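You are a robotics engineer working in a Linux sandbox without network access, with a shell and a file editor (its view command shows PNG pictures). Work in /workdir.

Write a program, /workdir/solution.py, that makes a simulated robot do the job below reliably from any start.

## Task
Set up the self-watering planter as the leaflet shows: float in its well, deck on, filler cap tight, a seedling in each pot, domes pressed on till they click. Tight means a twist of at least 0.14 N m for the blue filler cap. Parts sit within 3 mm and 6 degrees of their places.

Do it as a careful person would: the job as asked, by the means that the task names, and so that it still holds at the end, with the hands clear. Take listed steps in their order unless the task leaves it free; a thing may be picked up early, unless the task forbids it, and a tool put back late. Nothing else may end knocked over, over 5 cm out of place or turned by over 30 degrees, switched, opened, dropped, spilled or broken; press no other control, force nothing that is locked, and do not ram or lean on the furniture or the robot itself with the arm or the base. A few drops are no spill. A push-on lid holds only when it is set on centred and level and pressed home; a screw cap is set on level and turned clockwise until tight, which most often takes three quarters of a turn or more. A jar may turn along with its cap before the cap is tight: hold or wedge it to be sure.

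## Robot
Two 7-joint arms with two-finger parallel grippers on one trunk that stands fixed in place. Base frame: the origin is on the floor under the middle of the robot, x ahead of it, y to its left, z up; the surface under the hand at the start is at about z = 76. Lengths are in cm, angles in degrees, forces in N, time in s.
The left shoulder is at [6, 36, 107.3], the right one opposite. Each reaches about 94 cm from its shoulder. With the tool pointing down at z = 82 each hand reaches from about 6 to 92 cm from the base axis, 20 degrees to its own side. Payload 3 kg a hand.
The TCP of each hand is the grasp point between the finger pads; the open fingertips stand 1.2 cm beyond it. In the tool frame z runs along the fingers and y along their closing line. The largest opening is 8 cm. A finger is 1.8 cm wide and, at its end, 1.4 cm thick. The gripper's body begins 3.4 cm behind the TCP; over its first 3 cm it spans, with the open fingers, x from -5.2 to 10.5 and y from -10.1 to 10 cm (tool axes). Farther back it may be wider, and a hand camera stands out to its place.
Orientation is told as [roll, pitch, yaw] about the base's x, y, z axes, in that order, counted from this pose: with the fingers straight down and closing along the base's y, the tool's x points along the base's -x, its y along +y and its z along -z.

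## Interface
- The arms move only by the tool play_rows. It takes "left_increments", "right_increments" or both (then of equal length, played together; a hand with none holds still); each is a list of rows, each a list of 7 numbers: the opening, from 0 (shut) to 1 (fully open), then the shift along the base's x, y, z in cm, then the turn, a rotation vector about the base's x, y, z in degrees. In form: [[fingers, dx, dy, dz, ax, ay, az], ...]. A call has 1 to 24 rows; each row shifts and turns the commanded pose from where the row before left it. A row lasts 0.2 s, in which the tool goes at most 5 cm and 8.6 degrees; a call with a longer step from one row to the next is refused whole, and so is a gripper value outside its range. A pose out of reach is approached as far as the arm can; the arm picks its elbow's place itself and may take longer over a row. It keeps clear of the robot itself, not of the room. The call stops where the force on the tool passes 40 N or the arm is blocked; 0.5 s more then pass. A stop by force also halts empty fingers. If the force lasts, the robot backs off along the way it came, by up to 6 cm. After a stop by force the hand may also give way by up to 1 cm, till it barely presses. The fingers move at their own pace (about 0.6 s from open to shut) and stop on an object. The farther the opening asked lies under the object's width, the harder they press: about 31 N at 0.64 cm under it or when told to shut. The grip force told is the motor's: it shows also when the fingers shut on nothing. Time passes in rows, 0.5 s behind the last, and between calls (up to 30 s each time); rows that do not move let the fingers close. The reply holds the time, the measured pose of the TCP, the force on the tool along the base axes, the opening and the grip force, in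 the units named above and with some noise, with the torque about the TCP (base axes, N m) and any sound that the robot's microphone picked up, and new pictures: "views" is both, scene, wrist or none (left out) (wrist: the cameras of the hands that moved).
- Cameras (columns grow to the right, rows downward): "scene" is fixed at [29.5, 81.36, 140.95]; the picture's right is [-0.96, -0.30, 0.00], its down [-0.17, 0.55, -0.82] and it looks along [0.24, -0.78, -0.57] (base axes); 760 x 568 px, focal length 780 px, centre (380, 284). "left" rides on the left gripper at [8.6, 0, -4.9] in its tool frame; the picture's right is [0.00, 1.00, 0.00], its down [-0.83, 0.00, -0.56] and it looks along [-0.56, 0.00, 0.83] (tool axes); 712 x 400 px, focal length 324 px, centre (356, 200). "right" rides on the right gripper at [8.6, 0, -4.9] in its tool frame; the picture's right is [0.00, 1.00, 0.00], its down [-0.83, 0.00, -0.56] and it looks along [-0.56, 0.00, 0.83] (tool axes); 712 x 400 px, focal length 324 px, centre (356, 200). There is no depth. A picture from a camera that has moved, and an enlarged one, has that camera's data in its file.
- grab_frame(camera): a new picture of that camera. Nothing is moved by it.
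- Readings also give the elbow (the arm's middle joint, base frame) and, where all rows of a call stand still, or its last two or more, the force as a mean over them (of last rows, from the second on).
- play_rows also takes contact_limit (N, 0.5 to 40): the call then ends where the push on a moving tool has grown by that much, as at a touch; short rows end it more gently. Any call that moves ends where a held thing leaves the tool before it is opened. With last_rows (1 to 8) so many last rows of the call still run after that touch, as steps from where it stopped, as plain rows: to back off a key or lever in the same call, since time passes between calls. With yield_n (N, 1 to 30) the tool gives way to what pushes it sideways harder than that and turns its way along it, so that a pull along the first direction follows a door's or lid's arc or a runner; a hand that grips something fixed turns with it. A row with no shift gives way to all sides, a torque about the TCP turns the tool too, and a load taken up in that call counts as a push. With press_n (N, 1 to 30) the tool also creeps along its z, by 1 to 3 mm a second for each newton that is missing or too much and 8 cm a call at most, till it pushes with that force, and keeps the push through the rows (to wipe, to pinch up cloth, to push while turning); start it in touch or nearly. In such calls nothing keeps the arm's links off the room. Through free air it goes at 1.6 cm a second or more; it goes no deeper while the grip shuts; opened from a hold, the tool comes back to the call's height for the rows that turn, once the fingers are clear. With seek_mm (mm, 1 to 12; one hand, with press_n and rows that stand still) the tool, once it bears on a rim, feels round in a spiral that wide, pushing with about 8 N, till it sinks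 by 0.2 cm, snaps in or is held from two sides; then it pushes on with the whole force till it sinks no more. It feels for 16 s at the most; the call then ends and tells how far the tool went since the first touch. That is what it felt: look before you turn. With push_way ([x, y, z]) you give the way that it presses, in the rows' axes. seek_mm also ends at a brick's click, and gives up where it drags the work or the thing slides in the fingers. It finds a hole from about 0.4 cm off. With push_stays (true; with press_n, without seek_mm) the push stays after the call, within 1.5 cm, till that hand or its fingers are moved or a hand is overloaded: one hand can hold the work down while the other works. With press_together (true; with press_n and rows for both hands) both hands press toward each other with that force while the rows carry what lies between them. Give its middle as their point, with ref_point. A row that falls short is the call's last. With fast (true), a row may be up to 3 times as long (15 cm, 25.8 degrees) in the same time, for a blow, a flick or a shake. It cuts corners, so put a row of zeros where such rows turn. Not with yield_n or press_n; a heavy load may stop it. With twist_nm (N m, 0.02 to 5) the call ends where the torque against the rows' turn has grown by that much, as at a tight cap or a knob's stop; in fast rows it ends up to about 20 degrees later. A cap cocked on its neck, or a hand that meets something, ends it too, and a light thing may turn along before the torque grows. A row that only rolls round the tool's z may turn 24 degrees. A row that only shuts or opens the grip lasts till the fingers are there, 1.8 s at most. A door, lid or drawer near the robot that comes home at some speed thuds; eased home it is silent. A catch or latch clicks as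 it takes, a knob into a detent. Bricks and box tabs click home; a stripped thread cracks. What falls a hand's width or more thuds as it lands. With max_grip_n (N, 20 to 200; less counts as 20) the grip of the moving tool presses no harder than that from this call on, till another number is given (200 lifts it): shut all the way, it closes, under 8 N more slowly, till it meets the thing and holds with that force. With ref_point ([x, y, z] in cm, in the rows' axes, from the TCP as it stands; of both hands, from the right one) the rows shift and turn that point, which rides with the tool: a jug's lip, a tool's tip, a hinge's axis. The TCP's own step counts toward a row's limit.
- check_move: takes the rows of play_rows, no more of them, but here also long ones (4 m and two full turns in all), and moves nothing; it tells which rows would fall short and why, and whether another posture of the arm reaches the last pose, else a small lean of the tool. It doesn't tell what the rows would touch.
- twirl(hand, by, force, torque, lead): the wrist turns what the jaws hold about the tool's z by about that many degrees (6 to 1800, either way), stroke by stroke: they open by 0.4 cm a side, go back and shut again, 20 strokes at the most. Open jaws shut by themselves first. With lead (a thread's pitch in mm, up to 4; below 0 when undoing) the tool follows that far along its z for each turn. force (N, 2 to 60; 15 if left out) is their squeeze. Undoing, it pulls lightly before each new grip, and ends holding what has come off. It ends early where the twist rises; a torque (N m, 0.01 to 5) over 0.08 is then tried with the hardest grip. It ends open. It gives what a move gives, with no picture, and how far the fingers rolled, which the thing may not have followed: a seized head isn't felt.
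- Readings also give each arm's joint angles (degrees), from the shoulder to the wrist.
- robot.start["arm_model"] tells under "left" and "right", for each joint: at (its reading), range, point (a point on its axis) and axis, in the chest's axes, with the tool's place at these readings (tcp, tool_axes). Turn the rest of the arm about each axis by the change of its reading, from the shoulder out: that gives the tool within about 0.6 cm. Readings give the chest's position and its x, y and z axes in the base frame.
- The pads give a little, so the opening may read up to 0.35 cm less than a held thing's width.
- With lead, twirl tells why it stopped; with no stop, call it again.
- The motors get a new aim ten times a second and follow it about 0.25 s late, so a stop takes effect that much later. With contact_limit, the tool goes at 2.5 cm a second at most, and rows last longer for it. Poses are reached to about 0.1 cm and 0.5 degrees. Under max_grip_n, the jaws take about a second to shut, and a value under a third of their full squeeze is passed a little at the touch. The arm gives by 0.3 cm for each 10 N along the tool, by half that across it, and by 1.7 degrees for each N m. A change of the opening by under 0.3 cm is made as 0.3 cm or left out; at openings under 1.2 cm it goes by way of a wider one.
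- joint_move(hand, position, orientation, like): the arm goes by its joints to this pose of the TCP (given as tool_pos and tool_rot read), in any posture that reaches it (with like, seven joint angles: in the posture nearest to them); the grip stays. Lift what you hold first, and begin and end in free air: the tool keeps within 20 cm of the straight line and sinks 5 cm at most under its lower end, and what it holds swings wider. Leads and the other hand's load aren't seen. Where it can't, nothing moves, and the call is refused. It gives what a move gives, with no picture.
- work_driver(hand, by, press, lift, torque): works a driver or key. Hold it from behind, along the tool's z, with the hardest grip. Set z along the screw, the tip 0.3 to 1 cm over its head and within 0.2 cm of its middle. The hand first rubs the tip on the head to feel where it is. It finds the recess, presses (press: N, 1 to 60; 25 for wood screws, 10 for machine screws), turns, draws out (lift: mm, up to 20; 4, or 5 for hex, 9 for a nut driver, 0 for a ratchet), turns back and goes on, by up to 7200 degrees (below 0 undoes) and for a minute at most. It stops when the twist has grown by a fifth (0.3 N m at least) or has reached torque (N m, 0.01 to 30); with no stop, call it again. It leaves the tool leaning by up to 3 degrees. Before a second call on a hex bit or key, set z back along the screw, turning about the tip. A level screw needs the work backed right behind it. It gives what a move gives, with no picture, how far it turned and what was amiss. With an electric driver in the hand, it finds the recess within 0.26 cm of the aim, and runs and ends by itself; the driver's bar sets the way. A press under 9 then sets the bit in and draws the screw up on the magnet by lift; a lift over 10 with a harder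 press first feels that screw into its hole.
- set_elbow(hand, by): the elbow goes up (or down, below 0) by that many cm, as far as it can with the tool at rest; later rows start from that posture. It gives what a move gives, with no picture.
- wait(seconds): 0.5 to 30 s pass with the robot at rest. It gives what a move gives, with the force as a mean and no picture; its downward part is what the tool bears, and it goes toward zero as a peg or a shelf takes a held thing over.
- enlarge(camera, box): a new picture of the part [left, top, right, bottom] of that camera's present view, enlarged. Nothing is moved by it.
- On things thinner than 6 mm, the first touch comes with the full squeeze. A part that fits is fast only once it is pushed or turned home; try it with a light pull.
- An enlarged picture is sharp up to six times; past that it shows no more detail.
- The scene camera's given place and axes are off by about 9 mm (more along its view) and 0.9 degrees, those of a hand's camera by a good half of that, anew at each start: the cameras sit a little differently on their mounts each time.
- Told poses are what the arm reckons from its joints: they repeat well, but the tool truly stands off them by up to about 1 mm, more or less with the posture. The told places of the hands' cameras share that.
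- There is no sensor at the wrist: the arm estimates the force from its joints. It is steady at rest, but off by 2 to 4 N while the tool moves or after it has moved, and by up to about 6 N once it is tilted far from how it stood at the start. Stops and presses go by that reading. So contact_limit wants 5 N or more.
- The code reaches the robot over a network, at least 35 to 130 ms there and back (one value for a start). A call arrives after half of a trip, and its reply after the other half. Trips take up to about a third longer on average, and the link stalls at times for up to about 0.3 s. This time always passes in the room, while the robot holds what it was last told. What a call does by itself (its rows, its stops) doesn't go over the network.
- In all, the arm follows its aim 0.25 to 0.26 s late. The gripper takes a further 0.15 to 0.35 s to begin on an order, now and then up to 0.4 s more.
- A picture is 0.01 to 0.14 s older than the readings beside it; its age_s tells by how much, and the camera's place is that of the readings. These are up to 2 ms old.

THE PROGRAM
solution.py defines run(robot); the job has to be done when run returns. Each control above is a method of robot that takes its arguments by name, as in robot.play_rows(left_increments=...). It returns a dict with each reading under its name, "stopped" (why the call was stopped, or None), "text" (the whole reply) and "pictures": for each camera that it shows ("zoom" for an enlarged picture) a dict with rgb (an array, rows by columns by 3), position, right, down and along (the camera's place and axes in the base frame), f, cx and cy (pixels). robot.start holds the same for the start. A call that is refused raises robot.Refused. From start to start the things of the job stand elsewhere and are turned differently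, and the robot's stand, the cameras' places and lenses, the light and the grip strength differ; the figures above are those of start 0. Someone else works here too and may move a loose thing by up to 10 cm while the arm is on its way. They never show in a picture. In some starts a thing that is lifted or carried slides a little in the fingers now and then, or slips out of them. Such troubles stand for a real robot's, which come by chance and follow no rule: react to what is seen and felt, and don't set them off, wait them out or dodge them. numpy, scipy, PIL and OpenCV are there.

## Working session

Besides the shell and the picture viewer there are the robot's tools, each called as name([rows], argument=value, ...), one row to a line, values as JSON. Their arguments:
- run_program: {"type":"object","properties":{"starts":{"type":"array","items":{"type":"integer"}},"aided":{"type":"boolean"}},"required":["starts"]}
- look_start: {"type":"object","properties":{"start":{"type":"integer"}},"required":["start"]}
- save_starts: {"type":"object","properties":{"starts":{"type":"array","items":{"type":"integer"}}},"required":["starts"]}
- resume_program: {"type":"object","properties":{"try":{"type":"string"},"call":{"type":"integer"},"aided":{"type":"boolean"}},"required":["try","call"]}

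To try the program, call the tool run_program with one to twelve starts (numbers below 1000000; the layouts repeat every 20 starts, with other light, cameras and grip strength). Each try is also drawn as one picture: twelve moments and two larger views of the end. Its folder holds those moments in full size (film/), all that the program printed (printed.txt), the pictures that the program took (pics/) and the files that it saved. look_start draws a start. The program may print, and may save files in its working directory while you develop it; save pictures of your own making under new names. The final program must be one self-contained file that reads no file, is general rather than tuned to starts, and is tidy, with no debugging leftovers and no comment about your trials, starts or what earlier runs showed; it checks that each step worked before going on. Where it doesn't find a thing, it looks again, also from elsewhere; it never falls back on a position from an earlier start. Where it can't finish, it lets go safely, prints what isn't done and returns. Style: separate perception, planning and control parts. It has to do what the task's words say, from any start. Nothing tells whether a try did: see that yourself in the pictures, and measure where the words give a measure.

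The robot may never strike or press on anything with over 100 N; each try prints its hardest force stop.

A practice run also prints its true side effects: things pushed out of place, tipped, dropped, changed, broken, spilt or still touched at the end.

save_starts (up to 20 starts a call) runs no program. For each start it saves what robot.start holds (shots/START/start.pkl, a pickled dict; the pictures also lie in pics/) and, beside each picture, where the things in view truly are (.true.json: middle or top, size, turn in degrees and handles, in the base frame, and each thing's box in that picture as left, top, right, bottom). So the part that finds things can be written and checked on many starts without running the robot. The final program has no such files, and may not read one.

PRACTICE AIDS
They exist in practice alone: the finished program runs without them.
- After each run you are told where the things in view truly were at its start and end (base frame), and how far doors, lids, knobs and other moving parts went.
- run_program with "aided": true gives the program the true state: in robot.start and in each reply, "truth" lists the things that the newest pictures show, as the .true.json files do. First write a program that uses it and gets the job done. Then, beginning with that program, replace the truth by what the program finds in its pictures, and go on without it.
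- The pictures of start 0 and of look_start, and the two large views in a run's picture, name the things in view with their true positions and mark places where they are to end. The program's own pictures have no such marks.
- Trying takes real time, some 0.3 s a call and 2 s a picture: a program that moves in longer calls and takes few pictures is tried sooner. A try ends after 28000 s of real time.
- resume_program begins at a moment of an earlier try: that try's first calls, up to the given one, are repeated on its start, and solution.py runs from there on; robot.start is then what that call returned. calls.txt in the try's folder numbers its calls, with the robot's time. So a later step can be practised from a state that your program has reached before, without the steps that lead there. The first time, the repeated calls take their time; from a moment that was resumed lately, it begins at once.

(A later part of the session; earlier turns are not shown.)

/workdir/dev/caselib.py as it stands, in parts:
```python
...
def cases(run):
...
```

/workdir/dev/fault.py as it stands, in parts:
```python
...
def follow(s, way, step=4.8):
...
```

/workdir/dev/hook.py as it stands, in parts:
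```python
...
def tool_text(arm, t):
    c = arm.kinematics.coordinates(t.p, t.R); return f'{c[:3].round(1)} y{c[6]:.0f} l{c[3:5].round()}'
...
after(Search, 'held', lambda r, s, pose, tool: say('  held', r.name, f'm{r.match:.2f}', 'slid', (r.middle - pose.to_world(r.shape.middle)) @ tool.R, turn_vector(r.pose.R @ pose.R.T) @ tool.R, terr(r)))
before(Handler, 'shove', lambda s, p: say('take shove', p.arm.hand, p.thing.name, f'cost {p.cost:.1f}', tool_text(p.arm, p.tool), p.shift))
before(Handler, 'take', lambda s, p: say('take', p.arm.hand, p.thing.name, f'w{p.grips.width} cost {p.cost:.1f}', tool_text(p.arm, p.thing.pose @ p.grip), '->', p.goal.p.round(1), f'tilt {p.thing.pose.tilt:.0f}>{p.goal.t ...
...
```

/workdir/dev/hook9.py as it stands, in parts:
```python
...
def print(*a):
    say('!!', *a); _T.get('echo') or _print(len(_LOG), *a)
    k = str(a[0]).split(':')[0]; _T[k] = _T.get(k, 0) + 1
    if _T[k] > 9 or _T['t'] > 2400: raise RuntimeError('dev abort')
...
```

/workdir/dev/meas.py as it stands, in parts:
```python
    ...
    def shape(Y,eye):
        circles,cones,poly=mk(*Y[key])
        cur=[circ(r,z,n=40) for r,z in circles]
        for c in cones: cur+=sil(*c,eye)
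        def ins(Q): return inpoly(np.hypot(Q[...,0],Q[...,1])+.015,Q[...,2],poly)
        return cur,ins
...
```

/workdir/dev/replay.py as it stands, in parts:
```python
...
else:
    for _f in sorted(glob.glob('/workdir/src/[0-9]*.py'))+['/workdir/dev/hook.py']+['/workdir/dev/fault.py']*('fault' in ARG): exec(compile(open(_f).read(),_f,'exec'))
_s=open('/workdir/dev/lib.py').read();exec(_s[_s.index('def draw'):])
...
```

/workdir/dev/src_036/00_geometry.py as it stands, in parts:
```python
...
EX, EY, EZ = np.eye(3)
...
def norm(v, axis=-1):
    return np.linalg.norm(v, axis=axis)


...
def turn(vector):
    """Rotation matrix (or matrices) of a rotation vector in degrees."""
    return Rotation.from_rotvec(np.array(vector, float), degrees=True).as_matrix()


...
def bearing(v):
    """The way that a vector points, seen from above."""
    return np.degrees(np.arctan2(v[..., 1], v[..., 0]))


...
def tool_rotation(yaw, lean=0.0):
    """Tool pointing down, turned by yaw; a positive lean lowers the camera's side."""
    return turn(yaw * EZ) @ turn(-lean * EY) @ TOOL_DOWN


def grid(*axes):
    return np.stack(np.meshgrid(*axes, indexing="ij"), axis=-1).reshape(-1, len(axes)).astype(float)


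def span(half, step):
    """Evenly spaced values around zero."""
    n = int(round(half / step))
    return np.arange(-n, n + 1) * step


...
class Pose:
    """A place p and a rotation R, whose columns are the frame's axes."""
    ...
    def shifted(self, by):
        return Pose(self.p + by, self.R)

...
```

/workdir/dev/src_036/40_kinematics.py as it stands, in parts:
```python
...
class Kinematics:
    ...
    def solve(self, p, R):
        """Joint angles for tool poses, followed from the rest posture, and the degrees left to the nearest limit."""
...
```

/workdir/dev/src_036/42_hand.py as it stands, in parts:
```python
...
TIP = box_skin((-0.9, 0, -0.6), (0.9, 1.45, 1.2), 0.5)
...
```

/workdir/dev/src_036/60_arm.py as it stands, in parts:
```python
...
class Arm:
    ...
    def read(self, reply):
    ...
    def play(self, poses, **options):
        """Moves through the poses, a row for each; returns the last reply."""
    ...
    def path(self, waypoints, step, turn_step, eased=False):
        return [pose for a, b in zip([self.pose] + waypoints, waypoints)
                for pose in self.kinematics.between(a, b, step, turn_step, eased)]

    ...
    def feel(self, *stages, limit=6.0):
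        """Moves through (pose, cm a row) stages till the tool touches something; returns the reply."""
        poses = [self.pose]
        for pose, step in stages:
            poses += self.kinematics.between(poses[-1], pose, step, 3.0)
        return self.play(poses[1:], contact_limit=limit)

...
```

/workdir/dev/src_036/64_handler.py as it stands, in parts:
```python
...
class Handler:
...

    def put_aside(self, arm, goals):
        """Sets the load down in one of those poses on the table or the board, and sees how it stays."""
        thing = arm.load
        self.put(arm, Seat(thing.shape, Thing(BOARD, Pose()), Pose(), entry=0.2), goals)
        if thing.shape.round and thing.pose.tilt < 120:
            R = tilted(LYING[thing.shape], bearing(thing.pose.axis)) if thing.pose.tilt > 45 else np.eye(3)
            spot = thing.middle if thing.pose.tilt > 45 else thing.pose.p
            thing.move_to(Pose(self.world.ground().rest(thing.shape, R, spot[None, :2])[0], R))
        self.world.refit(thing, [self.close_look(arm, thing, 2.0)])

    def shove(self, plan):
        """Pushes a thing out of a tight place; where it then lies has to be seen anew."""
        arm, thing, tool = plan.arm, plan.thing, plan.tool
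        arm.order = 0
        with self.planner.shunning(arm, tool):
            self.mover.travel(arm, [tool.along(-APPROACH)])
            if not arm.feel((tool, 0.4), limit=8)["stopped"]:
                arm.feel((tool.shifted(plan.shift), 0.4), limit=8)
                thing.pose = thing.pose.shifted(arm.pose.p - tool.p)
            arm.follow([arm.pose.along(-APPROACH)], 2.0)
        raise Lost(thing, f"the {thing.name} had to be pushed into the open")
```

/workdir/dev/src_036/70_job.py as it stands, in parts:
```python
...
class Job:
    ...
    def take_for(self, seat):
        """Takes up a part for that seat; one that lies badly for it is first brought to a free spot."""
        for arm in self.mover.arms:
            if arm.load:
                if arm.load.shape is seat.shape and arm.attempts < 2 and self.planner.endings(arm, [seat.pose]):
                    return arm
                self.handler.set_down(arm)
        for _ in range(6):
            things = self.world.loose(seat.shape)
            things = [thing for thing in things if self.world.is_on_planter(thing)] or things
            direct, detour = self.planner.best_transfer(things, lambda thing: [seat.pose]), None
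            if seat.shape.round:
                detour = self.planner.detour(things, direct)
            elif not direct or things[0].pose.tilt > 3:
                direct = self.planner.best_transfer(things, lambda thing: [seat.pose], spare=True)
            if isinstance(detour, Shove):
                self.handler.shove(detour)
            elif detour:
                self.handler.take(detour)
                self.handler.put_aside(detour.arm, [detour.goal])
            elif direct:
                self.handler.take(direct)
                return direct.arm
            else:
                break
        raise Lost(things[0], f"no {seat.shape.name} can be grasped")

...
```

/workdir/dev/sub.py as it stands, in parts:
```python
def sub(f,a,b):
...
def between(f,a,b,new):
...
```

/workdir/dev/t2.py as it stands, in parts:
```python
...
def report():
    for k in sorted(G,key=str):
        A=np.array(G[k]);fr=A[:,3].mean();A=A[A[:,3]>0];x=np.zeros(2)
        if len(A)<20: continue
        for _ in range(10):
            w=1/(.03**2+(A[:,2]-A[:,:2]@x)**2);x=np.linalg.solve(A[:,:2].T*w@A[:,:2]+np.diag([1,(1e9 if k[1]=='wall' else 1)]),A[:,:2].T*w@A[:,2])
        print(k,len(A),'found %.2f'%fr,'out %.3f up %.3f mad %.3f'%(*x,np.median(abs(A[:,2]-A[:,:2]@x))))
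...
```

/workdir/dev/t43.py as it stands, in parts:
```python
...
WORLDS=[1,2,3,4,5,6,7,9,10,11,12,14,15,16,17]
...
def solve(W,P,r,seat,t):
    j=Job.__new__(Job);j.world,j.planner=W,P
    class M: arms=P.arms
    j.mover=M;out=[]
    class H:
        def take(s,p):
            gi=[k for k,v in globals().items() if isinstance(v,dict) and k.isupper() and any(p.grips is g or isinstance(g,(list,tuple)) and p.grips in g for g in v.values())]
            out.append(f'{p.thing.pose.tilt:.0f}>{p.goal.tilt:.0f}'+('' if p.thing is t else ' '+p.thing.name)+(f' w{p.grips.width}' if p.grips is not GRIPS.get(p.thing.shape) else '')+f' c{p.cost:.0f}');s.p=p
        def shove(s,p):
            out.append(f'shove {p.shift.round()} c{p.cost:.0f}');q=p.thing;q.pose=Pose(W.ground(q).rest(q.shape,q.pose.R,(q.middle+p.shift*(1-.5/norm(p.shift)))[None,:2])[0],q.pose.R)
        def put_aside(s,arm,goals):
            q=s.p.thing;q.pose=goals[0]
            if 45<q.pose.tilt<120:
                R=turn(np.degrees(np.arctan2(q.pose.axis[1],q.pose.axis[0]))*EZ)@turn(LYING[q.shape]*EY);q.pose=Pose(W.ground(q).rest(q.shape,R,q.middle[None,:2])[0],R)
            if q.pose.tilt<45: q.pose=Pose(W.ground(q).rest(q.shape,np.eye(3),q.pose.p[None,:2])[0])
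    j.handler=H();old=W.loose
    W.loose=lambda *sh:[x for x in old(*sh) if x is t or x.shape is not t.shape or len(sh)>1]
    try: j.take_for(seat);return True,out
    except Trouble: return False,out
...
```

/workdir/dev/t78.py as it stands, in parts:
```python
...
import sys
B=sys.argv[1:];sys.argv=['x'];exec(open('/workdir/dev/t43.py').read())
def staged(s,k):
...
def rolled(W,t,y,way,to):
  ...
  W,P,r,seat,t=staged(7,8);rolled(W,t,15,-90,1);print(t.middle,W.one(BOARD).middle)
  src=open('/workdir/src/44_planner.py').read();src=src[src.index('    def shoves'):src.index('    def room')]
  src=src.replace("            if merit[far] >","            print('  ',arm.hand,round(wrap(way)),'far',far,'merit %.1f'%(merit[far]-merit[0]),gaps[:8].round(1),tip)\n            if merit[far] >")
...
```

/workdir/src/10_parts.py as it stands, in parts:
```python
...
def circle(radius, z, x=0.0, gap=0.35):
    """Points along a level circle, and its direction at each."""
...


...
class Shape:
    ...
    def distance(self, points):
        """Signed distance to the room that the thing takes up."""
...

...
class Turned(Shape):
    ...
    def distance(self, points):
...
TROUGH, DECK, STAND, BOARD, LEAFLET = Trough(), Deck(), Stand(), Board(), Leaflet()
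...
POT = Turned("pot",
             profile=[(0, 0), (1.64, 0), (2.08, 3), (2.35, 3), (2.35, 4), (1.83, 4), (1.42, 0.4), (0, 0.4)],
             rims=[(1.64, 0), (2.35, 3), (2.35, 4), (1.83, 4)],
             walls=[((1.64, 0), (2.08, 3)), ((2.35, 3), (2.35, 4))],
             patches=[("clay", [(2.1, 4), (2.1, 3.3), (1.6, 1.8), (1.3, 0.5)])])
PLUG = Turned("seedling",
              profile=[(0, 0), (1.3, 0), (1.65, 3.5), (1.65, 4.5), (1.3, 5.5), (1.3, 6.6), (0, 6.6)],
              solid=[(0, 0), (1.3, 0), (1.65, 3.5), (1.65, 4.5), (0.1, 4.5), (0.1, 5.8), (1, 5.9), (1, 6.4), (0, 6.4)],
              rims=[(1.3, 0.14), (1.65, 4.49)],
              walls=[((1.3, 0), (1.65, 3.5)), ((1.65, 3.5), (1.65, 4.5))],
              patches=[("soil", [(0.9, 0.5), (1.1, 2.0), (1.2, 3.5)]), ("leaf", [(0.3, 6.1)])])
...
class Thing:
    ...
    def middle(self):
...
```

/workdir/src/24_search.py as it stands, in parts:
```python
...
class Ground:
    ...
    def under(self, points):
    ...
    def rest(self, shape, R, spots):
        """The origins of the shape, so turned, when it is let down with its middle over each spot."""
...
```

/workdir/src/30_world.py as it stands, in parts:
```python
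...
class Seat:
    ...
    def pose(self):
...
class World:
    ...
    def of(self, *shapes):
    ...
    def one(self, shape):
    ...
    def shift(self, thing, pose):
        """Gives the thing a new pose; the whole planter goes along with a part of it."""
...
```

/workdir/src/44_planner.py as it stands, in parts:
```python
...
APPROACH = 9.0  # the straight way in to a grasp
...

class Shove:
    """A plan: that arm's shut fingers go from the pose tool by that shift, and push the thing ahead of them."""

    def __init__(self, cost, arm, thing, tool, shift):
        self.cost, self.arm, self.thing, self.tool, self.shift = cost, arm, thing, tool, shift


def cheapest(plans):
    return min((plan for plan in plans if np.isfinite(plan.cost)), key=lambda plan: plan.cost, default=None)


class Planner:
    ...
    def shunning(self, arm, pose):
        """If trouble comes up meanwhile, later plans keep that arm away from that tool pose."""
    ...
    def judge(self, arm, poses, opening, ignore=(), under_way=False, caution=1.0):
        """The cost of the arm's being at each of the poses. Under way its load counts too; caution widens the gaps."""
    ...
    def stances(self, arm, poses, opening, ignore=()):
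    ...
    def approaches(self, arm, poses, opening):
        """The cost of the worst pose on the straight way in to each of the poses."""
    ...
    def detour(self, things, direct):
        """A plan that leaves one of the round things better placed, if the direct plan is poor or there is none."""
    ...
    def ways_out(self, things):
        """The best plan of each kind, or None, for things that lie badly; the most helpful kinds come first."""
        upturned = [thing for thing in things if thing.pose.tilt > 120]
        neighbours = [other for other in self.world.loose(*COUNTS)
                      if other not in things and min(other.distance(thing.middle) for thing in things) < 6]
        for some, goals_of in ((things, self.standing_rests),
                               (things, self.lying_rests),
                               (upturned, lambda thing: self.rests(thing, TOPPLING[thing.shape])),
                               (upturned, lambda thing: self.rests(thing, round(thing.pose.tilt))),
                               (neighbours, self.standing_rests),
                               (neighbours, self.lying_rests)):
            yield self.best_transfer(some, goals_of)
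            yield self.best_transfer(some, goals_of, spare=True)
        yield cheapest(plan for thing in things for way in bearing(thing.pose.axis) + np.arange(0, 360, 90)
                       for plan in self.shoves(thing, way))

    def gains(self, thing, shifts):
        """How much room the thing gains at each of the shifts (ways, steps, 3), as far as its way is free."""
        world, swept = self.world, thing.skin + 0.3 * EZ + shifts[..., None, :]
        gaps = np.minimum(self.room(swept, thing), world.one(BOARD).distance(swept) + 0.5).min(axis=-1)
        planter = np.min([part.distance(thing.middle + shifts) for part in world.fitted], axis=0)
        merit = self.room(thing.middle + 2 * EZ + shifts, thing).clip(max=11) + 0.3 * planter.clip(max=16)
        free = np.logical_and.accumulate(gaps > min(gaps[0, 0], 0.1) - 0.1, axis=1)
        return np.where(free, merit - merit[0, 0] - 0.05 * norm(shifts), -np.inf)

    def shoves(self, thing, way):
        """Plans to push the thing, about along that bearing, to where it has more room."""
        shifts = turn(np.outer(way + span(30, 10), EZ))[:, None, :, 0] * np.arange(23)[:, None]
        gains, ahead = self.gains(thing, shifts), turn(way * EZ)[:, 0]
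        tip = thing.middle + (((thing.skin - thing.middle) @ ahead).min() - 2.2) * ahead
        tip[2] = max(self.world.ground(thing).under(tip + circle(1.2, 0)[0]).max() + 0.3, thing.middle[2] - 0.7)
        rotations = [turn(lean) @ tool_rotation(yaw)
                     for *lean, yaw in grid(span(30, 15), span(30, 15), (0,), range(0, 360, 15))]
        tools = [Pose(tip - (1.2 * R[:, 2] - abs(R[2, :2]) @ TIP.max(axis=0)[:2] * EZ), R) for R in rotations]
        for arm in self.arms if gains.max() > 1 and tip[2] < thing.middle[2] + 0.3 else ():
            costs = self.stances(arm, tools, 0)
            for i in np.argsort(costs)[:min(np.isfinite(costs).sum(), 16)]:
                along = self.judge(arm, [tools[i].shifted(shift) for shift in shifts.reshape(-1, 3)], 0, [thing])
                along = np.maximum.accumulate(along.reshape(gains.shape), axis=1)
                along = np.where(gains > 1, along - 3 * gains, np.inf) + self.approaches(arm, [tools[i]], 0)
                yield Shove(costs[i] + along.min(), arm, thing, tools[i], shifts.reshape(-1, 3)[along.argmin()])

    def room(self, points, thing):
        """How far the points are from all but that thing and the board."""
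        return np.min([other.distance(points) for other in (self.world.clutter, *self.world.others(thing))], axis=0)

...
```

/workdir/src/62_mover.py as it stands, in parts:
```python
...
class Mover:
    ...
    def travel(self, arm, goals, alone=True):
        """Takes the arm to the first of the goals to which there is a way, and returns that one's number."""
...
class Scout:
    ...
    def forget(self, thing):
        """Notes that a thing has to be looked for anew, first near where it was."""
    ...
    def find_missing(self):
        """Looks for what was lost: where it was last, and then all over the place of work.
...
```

resume_program(try="037_start0", call=626, aided=true)

```text
start 0: the program ran to its end; ended at 1594 s after 300 calls; force stops 0; side effects: snuffer tipped; snuffer was pushed out of place; candle table was pushed out of place; picture: runs/038_start0/film.png
truly, at the start (base frame, cm): white planter trough middle [51.3, 5.0, 80.0], turned -90.0 degrees; cork float middle [71.0, -14.3, 78.8], turned -167.0 degrees; green planter deck middle [62.3, 5.0, 79.3], turned -90.0 degrees; small clay pot middle [48.1, 32.7, 79.1], turned -141.0 degrees; basil seedling plug middle [48.1, 22.5, 80.4], turned -80.0 degrees; small clay pot middle [55.4, 33.2, 79.1], turned -166.0 degrees; basil seedling plug middle [56.5, 24.0, 80.4], turned -90.0 degrees; small clay pot middle [63.7, 31.2, 79.1], turned -90.0 degrees; basil seedling plug middle [62.3, 25.2, 80.4], turned 123.0 degrees; clear dome middle [49.3, -21.2, 79.4], turned -90.0 degrees; clear dome middle [63.6, -13.0, 79.4], turned 180.0 degrees; clear dome middle [56.2, -14.0, 79.4], turned 150.0 degrees; blue filler cap middle [70.7, -23.1, 76.7], turned -70.0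 degrees; coffee pot middle [57.0, -36.3, 80.5], turned 90.0 degrees; potting work board middle [56.5, 5.0, 77.1], turned -90.0 degrees; planter leaflet middle [76.4, 25.6, 89.3], turned -90.0 degrees
truly, at the end (base frame, cm): white planter trough middle [51.2, 5.0, 80.0], turned -90.0 degrees; green planter deck middle [51.2, 5.0, 83.4], turned -90.0 degrees; small clay pot middle [51.1, 13.8, 81.9], turned -125.0 degrees; basil seedling plug middle [51.1, 7.5, 83.6], turned -80.0 degrees; small clay pot middle [51.1, 7.5, 81.9], turned -139.0 degrees; basil seedling plug middle [51.0, 1.0, 83.6], turned -15.0 degrees; small clay pot middle [51.1, 1.0, 81.9], turned -60.0 degrees; basil seedling plug middle [51.0, 13.8, 83.6], turned 124.0 degrees; clear dome middle [49.3, -21.2, 79.4], turned -90.0 degrees; clear dome middle [38.6, -13.0, 78.3], turned 59.0 degrees; clear dome middle [56.2, -14.0, 79.4], turned 150.0 degrees; blue filler cap middle [51.1, -5.4, 84.1], turned -101.0 degrees; potting work board middle [56.5, 5.0, 77.1], turned -90.0 degrees; planter leaflet middle [76.4, 25.6, 89.3], turned -90.0 degrees; soda bottle middle [82.0, -16.0, 85.7], turned 90.0 degrees; music box lid middle [56.8, -73.0, 84.0], turned to -0.0 degrees (shut 0.0, open 100.0)
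truly, parts that move: lighter trigger slides from 0 (shut) to 3 (open) mm: -0 at the start, -0 to -0 on the way, -0 at the end; music box lid turns from 0 (shut) to 100 (open) degrees: -0 at the start, -0 to -0 on the way, -0 at the end; soda stand head slides from 0 (shut) to 150 (open) mm: 0 at the start, 0 to 0 on the way, 0 at the end; coffee mill crank turns from 0 (shut) to 360 (open) degrees: 0 at the start, 0 to 0 on the way, 0 at the end
121 To put the float in its well: the float was dropped on purpose.
297 To put the deck on: the deck was dropped on purpose.
437 To put pot 2 in: the pot was dropped on purpose.
531 To put seedling 1 in: the seedling was dropped on purpose.
634 To put seedling 3 in: the seedling had to be pushed into the open.
675 To put seedling 3 in: the seedling had to be pushed into the open.
712 To put seedling 3 in: the seedling had to be pushed into the open.
741 To put seedling 3 in: the seedling had to be pushed into the open.
769 To put seedling 3 in: the seedling had to be pushed into the open.
797 To put seedling 3 in: the seedling had to be pushed into the open.
826 To put seedling 3 in: the seedling had to be pushed into the open.
dev abort: far enough
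calls 925 pictures 228 sim 1594 real 604 cpu 162
```

```bash
cd /workdir && sed -n '/LIVE/,$p' runs/038_start0/trace.txt | grep -v "seen_in\|planter" | cut -c1-260; grep -rl "snuffer\|candle" shots/0 runs/*start0/printed.txt 2>/dev/null | head
```

```text
 1012 626 LIVE
 1072 634 !! To put seedling 3 in: the seedling had to be pushed into the open.
 1090 645   parts seedling [([65.2, 33.4, 78.7], 0.44, 82)] doubt
 1106 655   parts seedling [([65.1, 33.4, 78.7], 0.48, 79)] doubt
 1128 668   accept parts seedling True s0.53 [65.16 33.42 78.7 ]  err[-0.04  0.12 -0.  ] tilt 79.5/84
 1128 668 take shove left seedling cost -5.7 [62.8 28.2 79.2] y-15 l[0. 0.] [-1.94 18.9   0.  ]
 1157 675 !! To put seedling 3 in: the seedling had to be pushed into the open.
 1168 684   parts seedling [([65.2, 37.0, 79.0], 0.28, 111)] doubt
 1184 694   parts seedling [([65.3, 36.0, 78.5], 0.52, 65)] doubt
 1201 706   accept parts seedling True s0.53 [65.35 35.94 78.47]  err[-0.15 -0.06  0.07] tilt 65.4/66
 1201 706 take shove left seedling cost -10.7 [64.6 29.9 79.5] y-15 l[ 15. -15.] [-6.05 12.63  0.  ]
 1226 712 !! To put seedling 3 in: the seedling had to be pushed into the open.
 1239 722   parts seedling [([64.7, 39.9, 77.7], 0.56, 78)] doubt
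 1257 735   accept parts seedling True s0.54 [64.77 39.86 77.66]  err[-0.03  0.06  0.06] tilt 80.0/84
 1257 735 take shove left seedling cost -7.8 [63.  34.2 78.8] y-15 l[15.  0.] [-0.35 14.    0.  ]
 1280 741 !! To put seedling 3 in: the seedling had to be pushed into the open.
 1291 750   parts seedling [([67.1, 49.6, 77.5], 0.63, 84)] doubt
 1316 764   accept parts seedling True s0.51 [66.92 49.54 77.77]  err[-0.18  0.04  0.17] tilt 81.0/84
 1316 764 take shove left seedling cost -5.6 [62.3 46.  78.7] y-15 l[15.  0.] [1.25 2.73 0.  ]
 1332 769 !! To put seedling 3 in: the seedling had to be pushed into the open.
 1342 778   parts seedling [([68.2, 50.3, 77.6], 0.61, 83)] doubt
 1367 792   accept parts seedling True s0.54 [68.13 50.34 77.32]  err[-0.17  0.14 -0.28] tilt 90.1/84
 1367 792 take shove left seedling cost 1.6 [62.5 48.8 78.2] y105 l[  0. -15.] [1.37 1.46 0.  ]
 1384 797 !! To put seedling 3 in: the seedling had to be pushed into the open.
 1394 806   parts seedling [([69.1, 50.6, 77.5], 0.6, 84)] doubt
 1415 819   accept parts seedling True s0.48 [68.97 50.51 77.44]  err[-0.13  0.01 -0.16] tilt 88.3/84
 1415 819 take shove left seedling cost 95.8 [74.4 51.9 78.2] y-105 l[-15.   0.] [-21.99  -0.57   0.  ]
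 1445 826 !! To put seedling 3 in: the seedling had to be pushed into the open.
 1463 836   parts seedling [([63.2, 46.8, 77.5], 0.52, 89), ([45.8, 63.7, 78.9], 0.32, 56)] doubt
 1484 849   accept parts seedling True s0.53 [63.15 46.64 77.57]  err[-0.05 -0.06 -0.03] tilt 84.8/84
 1484 849 take left seedling w3.0 cost 5.5 [62.9 48.8 78.2] y95 l[-4. -8.] -> [45.9 41.  77.3] tilt 85>84
 1492 853   refit seedling 1 s0.68 m0.68 n8 [63.04 46.65 78.19] t73  err[-0.16 -0.05  0.59] tilt 72.7/84
 1497 856   refit seedling 1 s0.49 m0.63 n2 [63.07 46.67 77.9 ] t77  err[-0.13 -0.03  0.3 ] tilt 77.1/84
 1497 856   refit seedling 2 s0.63 m0.71 n2 [63.05 46.68 78.05] t74  err[-0.15 -0.02  0.45] tilt 74.3/84
 1512 866   held seedling m0.64 slid [-0.19  0.01  0.57] [ 0.   -4.5  -0.07]  err[ 0.1  -0.02 -0.14] tilt 88.0/93
 1514 869   held seedling m0.61 slid [0.03 0.01 0.03] [ 0.    0.02 -0.05]  err[ 0.03 -0.04 -0.14] tilt 84.3/90
 1519 872   lowered left 0.09 off [-0.02 -0.    0.09] F [0.4 1.1 0.2] op 2.86 dq 16
 1522 875   refit seedling 1 s0.48 m0.68 n2 [42.66 41.24 77.61] t83  err[-0.14  0.04  0.01] tilt 82.5/84
 1522 875 take left seedling w3.3 cost 12.6 [41.8 41.4 78.5] y6 l[-14. -13.] -> [41.3 39.  76.3] tilt 83>12
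 1526 879   refit seedling 1 s0.73 m0.73 n1 [42.8  41.25 77.53] t84  err[-0.    0.05 -0.07] tilt 83.5/84
 1531 882   refit seedling 1 s0.77 m0.78 n1 [42.77 41.23 77.57] t84  err[-0.03  0.03 -0.03] tilt 83.6/84
 1531 882   refit seedling 2 s0.83 m0.83 n1 [42.78 41.24 77.55] t84  err[-0.02  0.04 -0.05] tilt 83.6/84
 1545 892   held seedling m0.57 slid [ 0.05 -0.   -0.11] [0.   2.62 0.  ]  err[0.03 0.04 0.02] tilt 9.2/13
 1551 896   lowered left 0.01 off [ 0.01 -0.07  0.01] F [0.1 0.2 3.5] op 3.17 dq 3
 1555 899   refit seedling 1 s0.69 m0.71 n3 [41.45 38.94 79.24] t0  err[-0.05  0.04 -0.06] tilt 0.0/0
 1555 899 take left seedling w3.3 cost 4.1 [41.5 38.9 81. ] y-0 l[0. 0.] -> [51.1  1.  80.3] tilt 0>0
 1559 903   refit seedling 1 s0.73 m0.72 n1 [41.5  38.92 79.22] t0  err[-0.    0.02 -0.08] tilt 0.0/0
 1564 906   refit seedling 1 s0.65 m0.66 n9 [41.54 38.92 79.22] t0  err[ 0.04  0.02 -0.08] tilt 0.0/0
 1564 906   refit seedling 2 s0.76 m0.76 n1 [41.52 38.92 79.22] t0  err[ 0.02  0.02 -0.08] tilt 0.0/0
 1579 916   held seedling m0.71 slid [-0.05 -0.02 -0.06] [-0.03 -0.02  0.  ]  err[ 0.01  0.04 -0.03] tilt 0.2/0
 1579 917   base pot ['0.77'] [51.06  1.02 81.92]  err[-0.04  0.02  0.02] tilt 0.2/0
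 1590 922   lowered left -0.05 off [ 0.04 -0.04 -0.05] F [0.5 1.1 3.2] op 3.12 dq 4
 1594 925 Traceback (most recent call last):
  File "solution.py", line 2557, in run
    try: _run(Spy(robot))
         ~~~~^^^^^^^^^^^^
  File "solution.py", line 2480, in run
    Job(robot).run()
    ~~~~~~~~~~~~~~^^
  File "solution.py", line 2337, in run
    while steps and self.attempt(*steps[0]):
                    ~~~~~~~~~~~~^^^^^^^^^^^
  File "solution.py", line 2527, in new
    f(*a, **k); return old(*a, **k)
    ~^^^^^^^^^
  File "solution.py", line 2886, in _stop
    if name == 'press dome 1 on': raise RuntimeError('dev abort: far enough')
                                  ^^^^^^^^^^^^^^^^^^^^^^^^^^^^^^^^^^^^^^^^^^^
RuntimeError: dev abort: far enough
```

View /workdir/runs/038_start0/film.png

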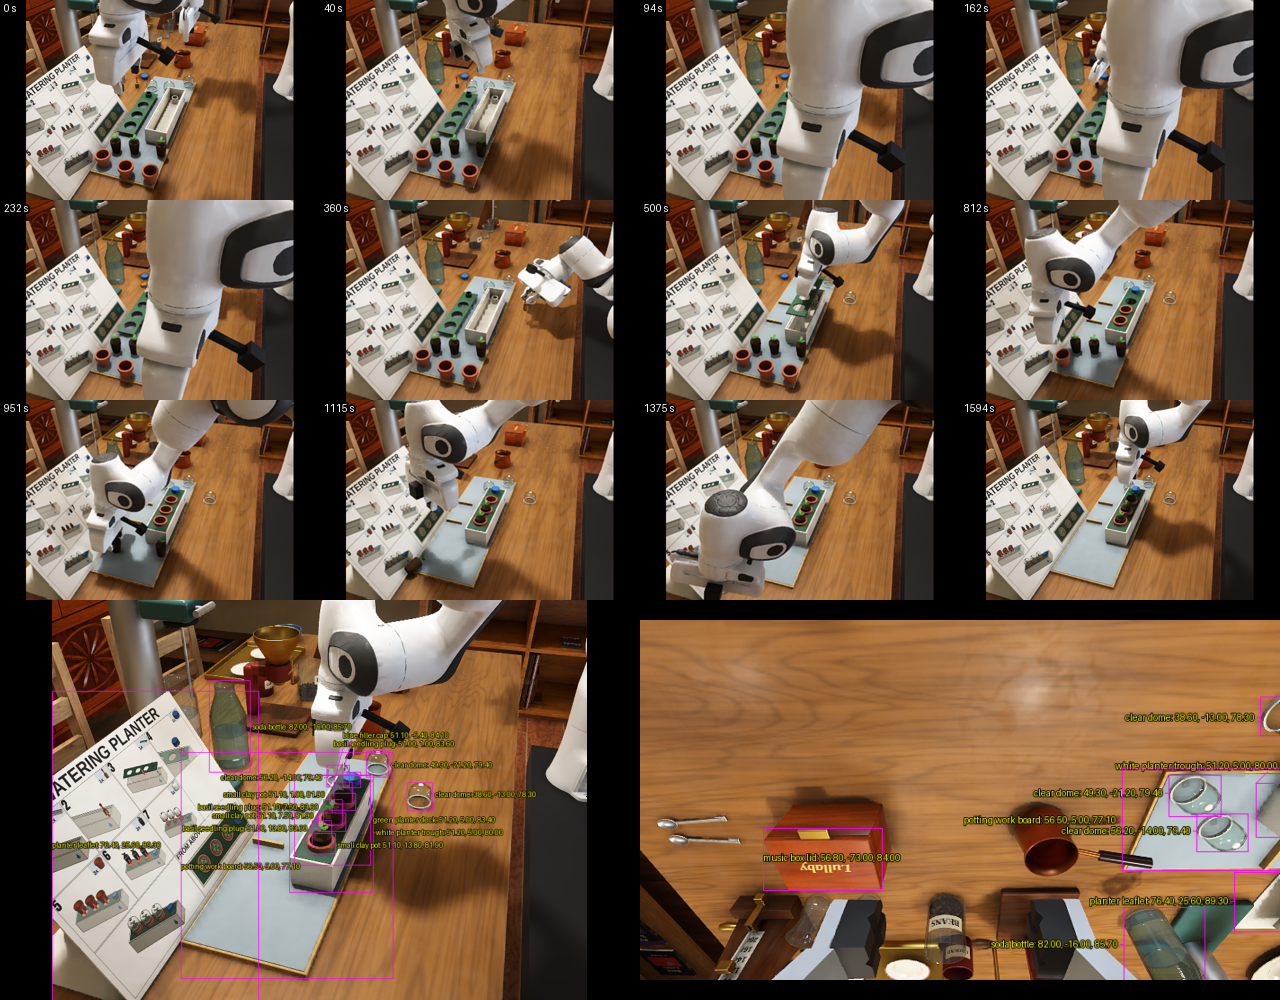

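```bash
cd /workdir && python - <<'E'
exec(open('/workdir/dev/sub.py').read())
sub('44','''        yield cheapest(plan for thing in things for way in bearing(thing.pose.axis) + np.arange(0, 360, 90)
                       for plan in self.shoves(thing, way))
''','''        yield cheapest(plan for thing in things for plan in self.shoves(thing))
''')
s=open('src/44_planner.py').read();a=s.index('    def gains');b=s.index('    def room')
s=s[:a]+'''    def shoves(self, thing):
        """Plans to push the thing to where it has more room, or to roll it a little way there."""
        lying, ground = abs(thing.pose.tilt - 90) < 30, self.world.ground(thing)
        for way in range(0, 360, 90 if lying else 30):
            ahead = turn((bearing(thing.pose.axis) + way) * EZ)[:, 0]
            behind = thing.middle + (((thing.skin - thing.middle) @ ahead).min() - 2.2) * ahead
            behind[2] = max(ground.under(behind + circle(1.2, 0)[0]).max() + 0.3, thing.middle[2] - 0.7)
            if behind[2] < thing.middle[2] + 0.3:
                yield from self.strokes(thing, behind, np.outer(range(13), ahead), rolls=False)
            if lying and way % 180:
                above = thing.middle + (thing.shape.radius + 0.1) * EZ - 0.4 * ahead
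                yield from self.strokes(thing, above, np.outer((0, 3.4), ahead), rolls=True)

    def strokes(self, thing, tip, shifts, rolls):
        """Plans that start the shut fingertips at tip and move them by one of the shifts, which lie in a row."""
        gains = self.gains(thing, shifts / 2 if rolls else shifts)
        rotations = [turn(lean) @ tool_rotation(yaw)
                     for *lean, yaw in grid(span(30, 15), span(30, 15), (0,), range(0, 360, 15))]
        tools = [Pose(tip + abs(R[2, :2]) @ TIP.max(axis=0)[:2] * EZ, R).along(-1.2) for R in rotations]
        for arm in self.arms if gains.max() > 0.8 else ():
            costs = self.stances(arm, tools, 0, [thing] * rolls)
            for i in np.argsort(costs)[:min(np.isfinite(costs).sum(), 16)]:
                along = np.maximum.accumulate(self.judge(arm, list(map(tools[i].shifted, shifts)), 0, [thing]))
                along = np.where((gains > 0.8) & (along < self.RISKY / 2), along - 3 * gains, np.inf)
                cost = costs[i] + along.min() + self.approaches(arm, [tools[i]], 0)[0]
                yield Shove(cost, arm, thing, tools[i], shifts[along.argmin()], rolls)

    def gains(self, thing, shifts):
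        """How much room the thing gains by each of a row of shifts, as far as its way is free."""
        world, swept = self.world, thing.skin + 0.3 * EZ + shifts[:, None]
        gaps = np.minimum(self.room(swept, thing), world.one(BOARD).distance(swept) + 0.5).min(axis=1)
        planter = np.min([part.distance(thing.middle + shifts) for part in world.fitted], axis=0)
        merit = self.room(thing.middle + 2 * EZ + shifts, thing).clip(max=11) + 0.2 * planter.clip(max=16)
        free = np.logical_and.accumulate(gaps > min(gaps[0], 0.1) - 0.1)
        return np.where(free, merit - merit[0] - 0.05 * norm(shifts), -np.inf)

'''+s[b:]
open('src/44_planner.py','w').write(s)
between('44','class Shove:','def cheapest','''class Shove:
    """A plan: that arm's shut fingers go from the pose tool by that shift.

    They push the thing ahead of them, or else they bear on it, and it rolls half as far.
    """

    def __init__(self, cost, arm, thing, tool, shift, rolls):
        self.cost, self.arm, self.thing, self.tool, self.shift, self.rolls = cost, arm, thing, tool, shift, rolls


''')
s=open('src/64_handler.py').read();a=s.index('    def shove')
s=s[:a]+'''    def shove(self, plan):
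        """Pushes or rolls a thing out of a tight place; where it then lies has to be seen anew."""
        arm, thing, tool = plan.arm, plan.thing, plan.tool
        arm.order = 0
        with self.planner.shunning(arm, tool):
            self.mover.travel(arm, [tool.along(-APPROACH)])
            touched = arm.feel((tool.along(-0.6), 0.4), (tool.shifted(-0.9 * plan.rolls * EZ), 0.12))["stopped"]
            if plan.rolls and touched:
                arm.play(arm.path([arm.pose.shifted(plan.shift)], 0.15, 3.0), press_n=7, push_way=[0, 0, -1])
            elif not (plan.rolls or touched):
                arm.feel((tool.shifted(plan.shift), 0.4), limit=8)
                thing.pose = thing.pose.shifted(arm.pose.p - tool.p)
            arm.follow([arm.pose.shifted(EZ), arm.pose.along(-APPROACH)], 1.0)


'''
open('src/64_handler.py','w').write(s)
sub('70','''                self.handler.shove(detour)
''','''                self.handler.shove(detour)
                self.scout.forget(detour.thing)
                self.scout.find_missing()
''')
sub('70','''        for _ in range(6):
            things = self.world.loose''','''        for _ in range(10):
            things = self.world.loose''')
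s=open('dev/t43.py').read()
a=s.index("            out.append(f'shove");b=s.index("        def put_aside")
s=s[:a]+'''            out.append(f'{"roll" if p.rolls else "shove"} {p.shift[:2].round()} c{p.cost:.0f}');q=p.thing;d=p.shift/2 if p.rolls else p.shift*(1-.8/norm(p.shift));R=q.pose.R
            R=turn(np.cross(q.pose.axis,d)[2]*{PLUG:4,POT:6}.get(q.shape,0)*EZ)@R
            q.pose=Pose(W.ground(q).rest(q.shape,R,(q.middle+d)[None,:2])[0],R)
'''+s[b:]
s=s.replace("    j.handler=H();","    class S:\n        forget=find_missing=lambda *a:None\n    j.scout=S();j.handler=H();")
open('dev/t43.py','w').write(s)
s=open('dev/hook.py').read().replace("tool_text(p.arm, p.tool), p.shift))","tool_text(p.arm, p.tool), p.shift, 'rolls' * p.rolls))");open('dev/hook.py','w').write(s)
E
cat dev/sub.py; grep -n "def cheapest" -B12 -A3 src/44_planner.py
(timeout 570 python dev/t78.py all 0 8 10 20 22 30 34 36 40 42 50 58 > /tmp/a0.txt 2>&1 & timeout 570 python dev/t78.py all 1 1 19 25 29 41 43 53 59 > /tmp/a1.txt 2>&1; wait); cat /tmp/a0.txt /tmp/a1.txt | sed 's/\[(.*)\]//' | cut -c1-260
```

```text
def sub(f,a,b):
    import glob
    f=glob.glob('/workdir/src/'+f+'*')[0] if not f.startswith('/') else f
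    s=open(f).read();assert s.count(a)>=1,(f,a);open(f,'w').write(s.replace(a,b,1))
def between(f,a,b,new):
    import glob
    f=glob.glob('/workdir/src/'+f+'*')[0] if not f.startswith('/') else f
    s=open(f).read();i=s.index(a);j=s.index(b,i) if b else len(s);open(f,'w').write(s[:i]+new+s[j:])
14-
15-
16-class Shove:
17-    """A plan: that arm's shut fingers go from the pose tool by that shift.
18-
19-    They push the thing ahead of them, or else they bear on it, and it rolls half as far.
20-    """
21-
22-    def __init__(self, cost, arm, thing, tool, shift, rolls):
23-        self.cost, self.arm, self.thing, self.tool, self.shift, self.rolls = cost, arm, thing, tool, shift, rolls
24-
25-
26:def cheapest(plans):
27-    return min((plan for plan in plans if np.isfinite(plan.cost)), key=lambda plan: plan.cost, default=None)
28-
29-
ok   8 w7 k8 seedling way-87 [ 9.4 24.4  2.2]  | roll [-3. -0.] c-2 ; roll [-3.  0.] c-3 ; 84>84 w3.3 c8 ; 84>0 c9 ; 0>0 c4 10s
ok   10 w7 k8 seedling way-90 [ 9.4 26.3  2.3]  | roll [-3.  0.] c-3 ; roll [-3.  0.] c-3 ; 84>84 w3.3 c8 ; 84>0 c9 ; 0>0 c4 9s
FAIL 20 w2 k8 seedling way83 [ 9.2 11.1  2. ]  | roll [-3.  0.] c18 5s
FAIL 22 w3 k6 seedling way-86 [ 9.5 12.9  2. ]  | 0>0 seedling c2 8s
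ok   30 w4 k8 seedling way80 [ 9.2 26.   2. ]  | roll [-3.  1.] c-3 ; roll [-3.  0.] c-3 ; 84>84 w3.3 c7 ; 84>0 c10 ; 0>0 c4 11s
ok   34 w12 k8 seedling way90 [ 9.4 27.9  2.3]  | roll [-3. -0.] c-4 ; roll [-3. -0.] c-4 ; 84>12 w3.3 c13 ; 0>0 c3 7s
ok   36 w16 k8 seedling way89 [3.4 7.4 3.5]  | shove [ 0. 12.] c-4 ; 84>12 w3.3 c12 ; 0>0 c3 7s
ok   40 w10 k6 seedling way-86 [ 9.2 29.4  2. ]  | roll [-3. -0.] c-4 ; roll [-3.  0.] c-4 ; 84>84 w3.0 c6 ; 84>12 c12 ; 0>0 c3 9s
ok   42 w17 k5 pot way88 [ 8.8 29.7  2.4]  | roll [-3.  0.] c-3 ; 79>16 c21 ; 0>0 c3 5s
ok   50 w3 k8 seedling way86 [ 9.5 14.7  2. ]  | roll [-3.  0.] c38 ; roll [-3. -0.] c12 ; roll [-3. -1.] c3 ; shove [-3. 12.] c11 ; 84>0 c8 ; 0>0 c3 24s
ok   58 w5 k7 seedling way-88 [ 9.2 28.9  2. ]  | roll [-3. -0.] c-4 ; roll [-3.  0.] c-4 ; 84>12 w3.3 c14 ; 0>0 c2 8s
ok   1 w4 k6 seedling way-88 [ 9.3 15.6  2. ]  | roll [-3. -0.] c-3 ; roll [-3.  0.] c-3 ; roll [-3.  1.] c-3 ; 84>12 w3.3 c20 ; 0>0 c2 16s
ok   19 w9 k8 seedling way90 [ 9.2 28.   2. ]  | roll [-3.  0.] c-3 ; roll [-3. -0.] c-4 ; 84>12 w3.3 c15 ; 0>0 c3 8s
ok   25 w9 k8 seedling way89 [ 9.3 15.8  2.1]  | roll [-3.  0.] c-3 ; roll [-3. -0.] c-3 ; 84>12 w3.3 c16 ; 0>0 c3 11s
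ok   29 w2 k6 seedling way-94 [ 9.2 15.5  2. ]  | roll [-3.  0.] c23 ; 0>0 seedling c1 ; roll [-3.  1.] c7 ; 84>84 w3.3 c13 ; 84>0 c11 ; 0>0 c3 16s
FAIL 41 w11 k8 seedling way-87 [ 9.2 12.7  2.1]  | roll [-3. -0.] c3 ; roll [-3.  0.] c-2 11s
FAIL 43 w15 k8 seedling way-90 [ 9.2 14.5  2. ]  | roll [-3.  0.] c-2 ; roll [-3.  0.] c-3 11s
ok   53 w6 k8 seedling way-93 [ 9.3 24.3  2. ]  | roll [-3.  0.] c-3 ; roll [-3.  1.] c-3 ; 84>12 w3.3 c17 ; 0>0 c3 11s
ok   59 w6 k8 seedling way-89 [ 9.2 26.1  2. ]  | roll [-3. -0.] c-3 ; roll [-3.  0.] c-4 ; 84>12 w3.3 c18 ; 0>0 c3 11s
```

```bash
cd /workdir && cat >> dev/t78.py <<'E'
if B and B[0]=='why2':
  rng=np.random.default_rng(1);cases=[(WORLDS[rng.integers(len(WORLDS))],[0,3,5,6,7,8,8,5,9,11][rng.integers(10)],rng.uniform(0,1),rng.choice([-90,90])+rng.normal()*4,rng.choice([-1,1,1])) for _ in range(60)]
  for n in map(int,B[1:]):
    s,k,u,way,to=cases[n]
    W,P,r,seat,t=staged(s,k);y=-13+26*u if to<0 else (u*8 if k in(0,9,11) else 5+25*u);rolled(W,t,y,way,to);b=W.one(BOARD).middle*[1,1,0]
    print(solve(W,P,r,seat,t));print(n,t.middle-b,bearing(t.pose.axis),b,W.one(TROUGH).middle-b)
    def strokes(thing,tip,shifts,rolls):
      rotations = [turn(lean) @ tool_rotation(yaw) for *lean, yaw in grid(span(30, 15), span(30, 15), (0,), range(0, 360, 15))]
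      tools = [Pose(tip + abs(R[2, :2]) @ TIP.max(axis=0)[:2] * EZ, R).along(-1.2) for R in rotations]
      print('  tip',tip-b,shifts[-1],rolls,P.gains(thing,shifts/2 if rolls else shifts).round(1))
      for arm in P.arms[:1]:
        c=P.stances(arm,tools,0,[thing]*rolls);print('   ',arm.hand,np.isfinite(c).sum(),np.sort(c)[:3],{o.name:int(np.isfinite(P.stances(arm,tools,0,[o])).sum()) for o in [t]+W.of(LEAFLET,STAND,BOARD)},np.isfinite(P.stances(arm,tools,0,W.fitted)).sum())
        for i in np.argsort(c)[:2]: print('      ',P.judge(arm, list(map(tools[i].shifted, shifts)), 0, [thing]).round(),P.approaches(arm,[tools[i]],0))
      return []
    P.strokes=strokes;list(P.shoves(t))
E
python dev/t78.py why2 41 43 20
```

```text
(False, ['roll [-3. -0.] c3', 'roll [-3.  0.] c-2'])
41 [ 5.86 12.76 78.57] -100.72489077240593 [66.7  -5.02  0.  ] [-5.4   0.08 80.05]
  tip [ 6.9  18.27 77.87] [ -2.23 -11.79   0.  ] False [ 0.   0.1 -0.9 -inf -inf -inf -inf -inf -inf -inf -inf -inf -inf]
    left 39 [0.73 0.86 0.87] {'seedling': 45, 'work board': 45, 'leaflet': 220, "deck's stand": 39} 61
       [ 0.  0.  0.  0.  2. inf inf inf inf inf inf inf inf] [0.]
       [ 0.  0.  1.  4.  6.  9. inf inf inf inf inf inf inf] [0.]
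  tip [ 2.11 13.47 77.87] [11.79 -2.23  0.  ] False [ 0.  -0.7 -1.4 -2.1 -inf -inf -inf -inf -inf -inf -inf -inf -inf]
    left 47 [0.93 1.01 2.23] {'seedling': 50, 'work board': 57, 'leaflet': 105, "deck's stand": 47} 255
       [ 0.  0.  0.  2.  5. inf inf inf inf inf inf inf inf] [0.]
       [ 0.  0.  0.  2. inf inf inf inf inf inf inf inf inf] [0.]
  tip [ 5.46 12.83 80.32] [ 3.34 -0.63  0.  ] True [ 0.  -1.2]
    left 87 [0.03 0.33 0.46] {'seedling': 87, 'work board': 76, 'leaflet': 204, "deck's stand": 76} 192
       [0. 1.] [0.]
       [ 0. inf] [0.]
  tip [ 4.81  7.24 78.63] [ 2.23 11.79  0.  ] False [ 0.  -0.2 -0.3 -0.5 -0.6 -0.7 -0.8 -0.9 -0.9 -1.  -1.1 -1.1 -1.2]
    left 5 [5.64 5.96 6.66] {'seedling': 10, 'work board': 5, 'leaflet': 51, "deck's stand": 5} 188
       [ 3.  2.  1.  2.  3.  3.  4. inf inf inf inf inf inf] [0.02]
       [ 5.  4.  5. inf  4.  4.  4.  4.  5. inf inf inf inf] [inf]
  tip [ 9.6  12.05 77.87] [-11.79   2.23   0.  ] False [ 0.   0.6 -0.5 -1.7 -2.9 -4.2 -inf -inf -inf -inf -inf -inf -inf]
    left 8 [ 8.9  12.61 12.84] {'seedling': 12, 'work board': 8, 'leaflet': 193, "deck's stand": 8} 21
       [ 6.  5.  5. inf inf inf inf inf inf inf inf inf inf] [0.2]
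       [ 5.  6.  9. inf inf inf inf inf inf inf inf inf inf] [2.24]
  tip [ 6.25 12.68 80.32] [-3.34  0.63  0.  ] True [ 0.  -0.1]
    left 90 [0.04 0.47 0.5 ] {'seedling': 90, 'work board': 78, 'leaflet': 192, "deck's stand": 78} 157
       [0. 0.] [0.]
       [0. 0.] [0.]
(False, ['roll [-3.  0.] c-2', 'roll [-3.  0.] c-3'])
43 [ 5.86 14.73 78.51] -103.64560902992626 [ 66.66 -10.02   0.  ] [-5.37 -0.   80.01]
  tip [ 7.19 20.19 77.81] [ -2.83 -11.66   0.  ] False [ 0.   0.1  0.2 -0.1 -1.  -2.  -inf -inf -inf -inf -inf -inf -inf]
    left 42 [0.8  0.93 0.97] {'seedling': 49, 'work board': 47, 'leaflet': 232, "deck's stand": 42} 56
       [ 0.  0.  0.  0.  0.  0.  3. inf inf inf inf inf inf] [0.]
       [ 0.  0.  0.  0.  0.  1. inf inf inf inf inf inf inf] [0.]
  tip [ 2.16 15.63 77.81] [11.66 -2.83  0.  ] False [ 0.  -0.7 -1.4 -2.1 -inf -inf -inf -inf -inf -inf -inf -inf -inf]
    left 76 [0.8  1.05 1.1 ] {'seedling': 77, 'work board': 88, 'leaflet': 137, "deck's stand": 76} 240
       [ 0.  0.  0.  0.  1.  2.  4. inf inf inf inf inf inf] [0.]
       [ 0.  0.  0.  1.  5. inf inf inf inf inf inf inf inf] [0.]
  tip [ 5.47 14.83 80.26] [ 3.3 -0.8  0. ] True [ 0.  -1.2]
    left 111 [0.19 0.21 0.55] {'seedling': 111, 'work board': 97, 'leaflet': 194, "deck's stand": 97} 192
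       [0. 1.] [0.]
       [0. 1.] [0.]
  tip [ 4.54  9.27 77.81] [ 2.83 11.66  0.  ] False [ 0.  -0.2 -0.3 -0.4 -0.6 -0.7 -0.8 -0.9 -1.  -1.1 -1.1 -1.2 -1.4]
    left 1 [11.91   inf   inf] {'seedling': 6, 'work board': 1, 'leaflet': 19, "deck's stand": 1} 127
       [ 9.  6.  5.  6. inf inf inf inf inf inf inf inf inf] [0.22]
       [inf inf inf inf inf inf inf inf inf inf inf inf inf] [inf]
  tip [ 9.56 13.83 77.81] [-11.66   2.83   0.  ] False [ 0.   0.6 -0.2 -1.3 -2.2 -3.  -inf -inf -inf -inf -inf -inf -inf]
    left 10 [ 4.09  6.63 11.12] {'seedling': 14, 'work board': 11, 'leaflet': 156, "deck's stand": 10} 20
       [ 3.  1.  1.  1.  2. inf inf inf inf inf inf inf inf] [0.5]
       [ 4.  2.  4. inf inf inf inf inf inf inf inf inf inf] [0.]
  tip [ 6.25 14.64 80.26] [-3.3  0.8  0. ] True [0.  0.1]
    left 110 [0.2  0.22 0.65] {'seedling': 110, 'work board': 95, 'leaflet': 212, "deck's stand": 95} 164
       [0. 0.] [0.]
       [0. 0.] [0.]
(False, ['roll [-3.  0.] c18'])
20 [ 7.51 11.33 78.53] 90.23935195876388 [71.63  0.05  0.  ] [-5.38  0.03 80.04]
  tip [ 7.53  5.72 78.6 ] [-0.05 12.    0.  ] False [ 0.  -0.  -0.1 -0.1 -0.2 -0.2 -0.1 -0.1 -0.   0.   0.1  0.2  0.3]
    left 15 [6.74 8.13 8.48] {'seedling': 16, 'work board': 15, 'leaflet': 59, "deck's stand": 15} 119
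       [ 4.  4.  4.  4.  4.  4.  6.  6.  7.  9. 14. 14. 14.] [0.]
       [ 4.  4. inf inf inf inf inf inf inf inf inf inf inf] [1.93]
  tip [11.32 11.35 77.83] [-12.    -0.05   0.  ] False [ 0.   0.6  0.7  0.4 -0.  -1.3 -2.5 -3.8 -inf -inf -inf -inf -inf]
    left 0 [inf inf inf] {'seedling': 0, 'work board': 0, 'leaflet': 123, "deck's stand": 0} 0
       [inf inf inf inf inf inf inf inf inf inf inf inf inf] [inf]
       [inf inf inf inf inf inf inf inf inf inf inf inf inf] [inf]
  tip [ 7.91 11.33 80.28] [-3.4  -0.01  0.  ] True [0.  0.8]
    left 65 [8.03 8.29 8.3 ] {'seedling': 65, 'work board': 42, 'leaflet': 110, "deck's stand": 42} 117
       [ 7. inf] [2.21]
       [ 7. inf] [0.96]
  tip [ 7.49 16.95 77.83] [  0.05 -12.     0.  ] False [ 0.  -0.1 -inf -inf -inf -inf -inf -inf -inf -inf -inf -inf -inf]
    left 39 [3.8  4.33 4.61] {'seedling': 41, 'work board': 56, 'leaflet': 159, "deck's stand": 39} 69
       [ 3.  4.  6. inf inf inf inf inf inf inf inf inf inf] [1.52]
       [ 3.  4.  5.  5.  6. inf inf inf inf inf inf inf inf] [1.07]
  tip [ 3.7  11.32 77.83] [12.    0.05  0.  ] False [ 0.  -0.7 -1.4 -inf -inf -inf -inf -inf -inf -inf -inf -inf -inf]
    left 20 [7.3  8.59 9.66] {'seedling': 20, 'work board': 22, 'leaflet': 73, "deck's stand": 20} 177
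       [ 7.  7. inf inf inf inf inf inf inf inf inf inf inf] [1.36]
       [ 8. 13. 15. 16. inf inf inf inf inf inf inf inf inf] [0.53]
  tip [ 7.11 11.33 80.28] [3.4  0.01 0.  ] True [ 0.  -1.2]
    left 80 [4.28 4.47 4.56] {'seedling': 80, 'work board': 68, 'leaflet': 131, "deck's stand": 68} 184
       [ 3. inf] [0.96]
       [ 4. inf] [1.23]
```

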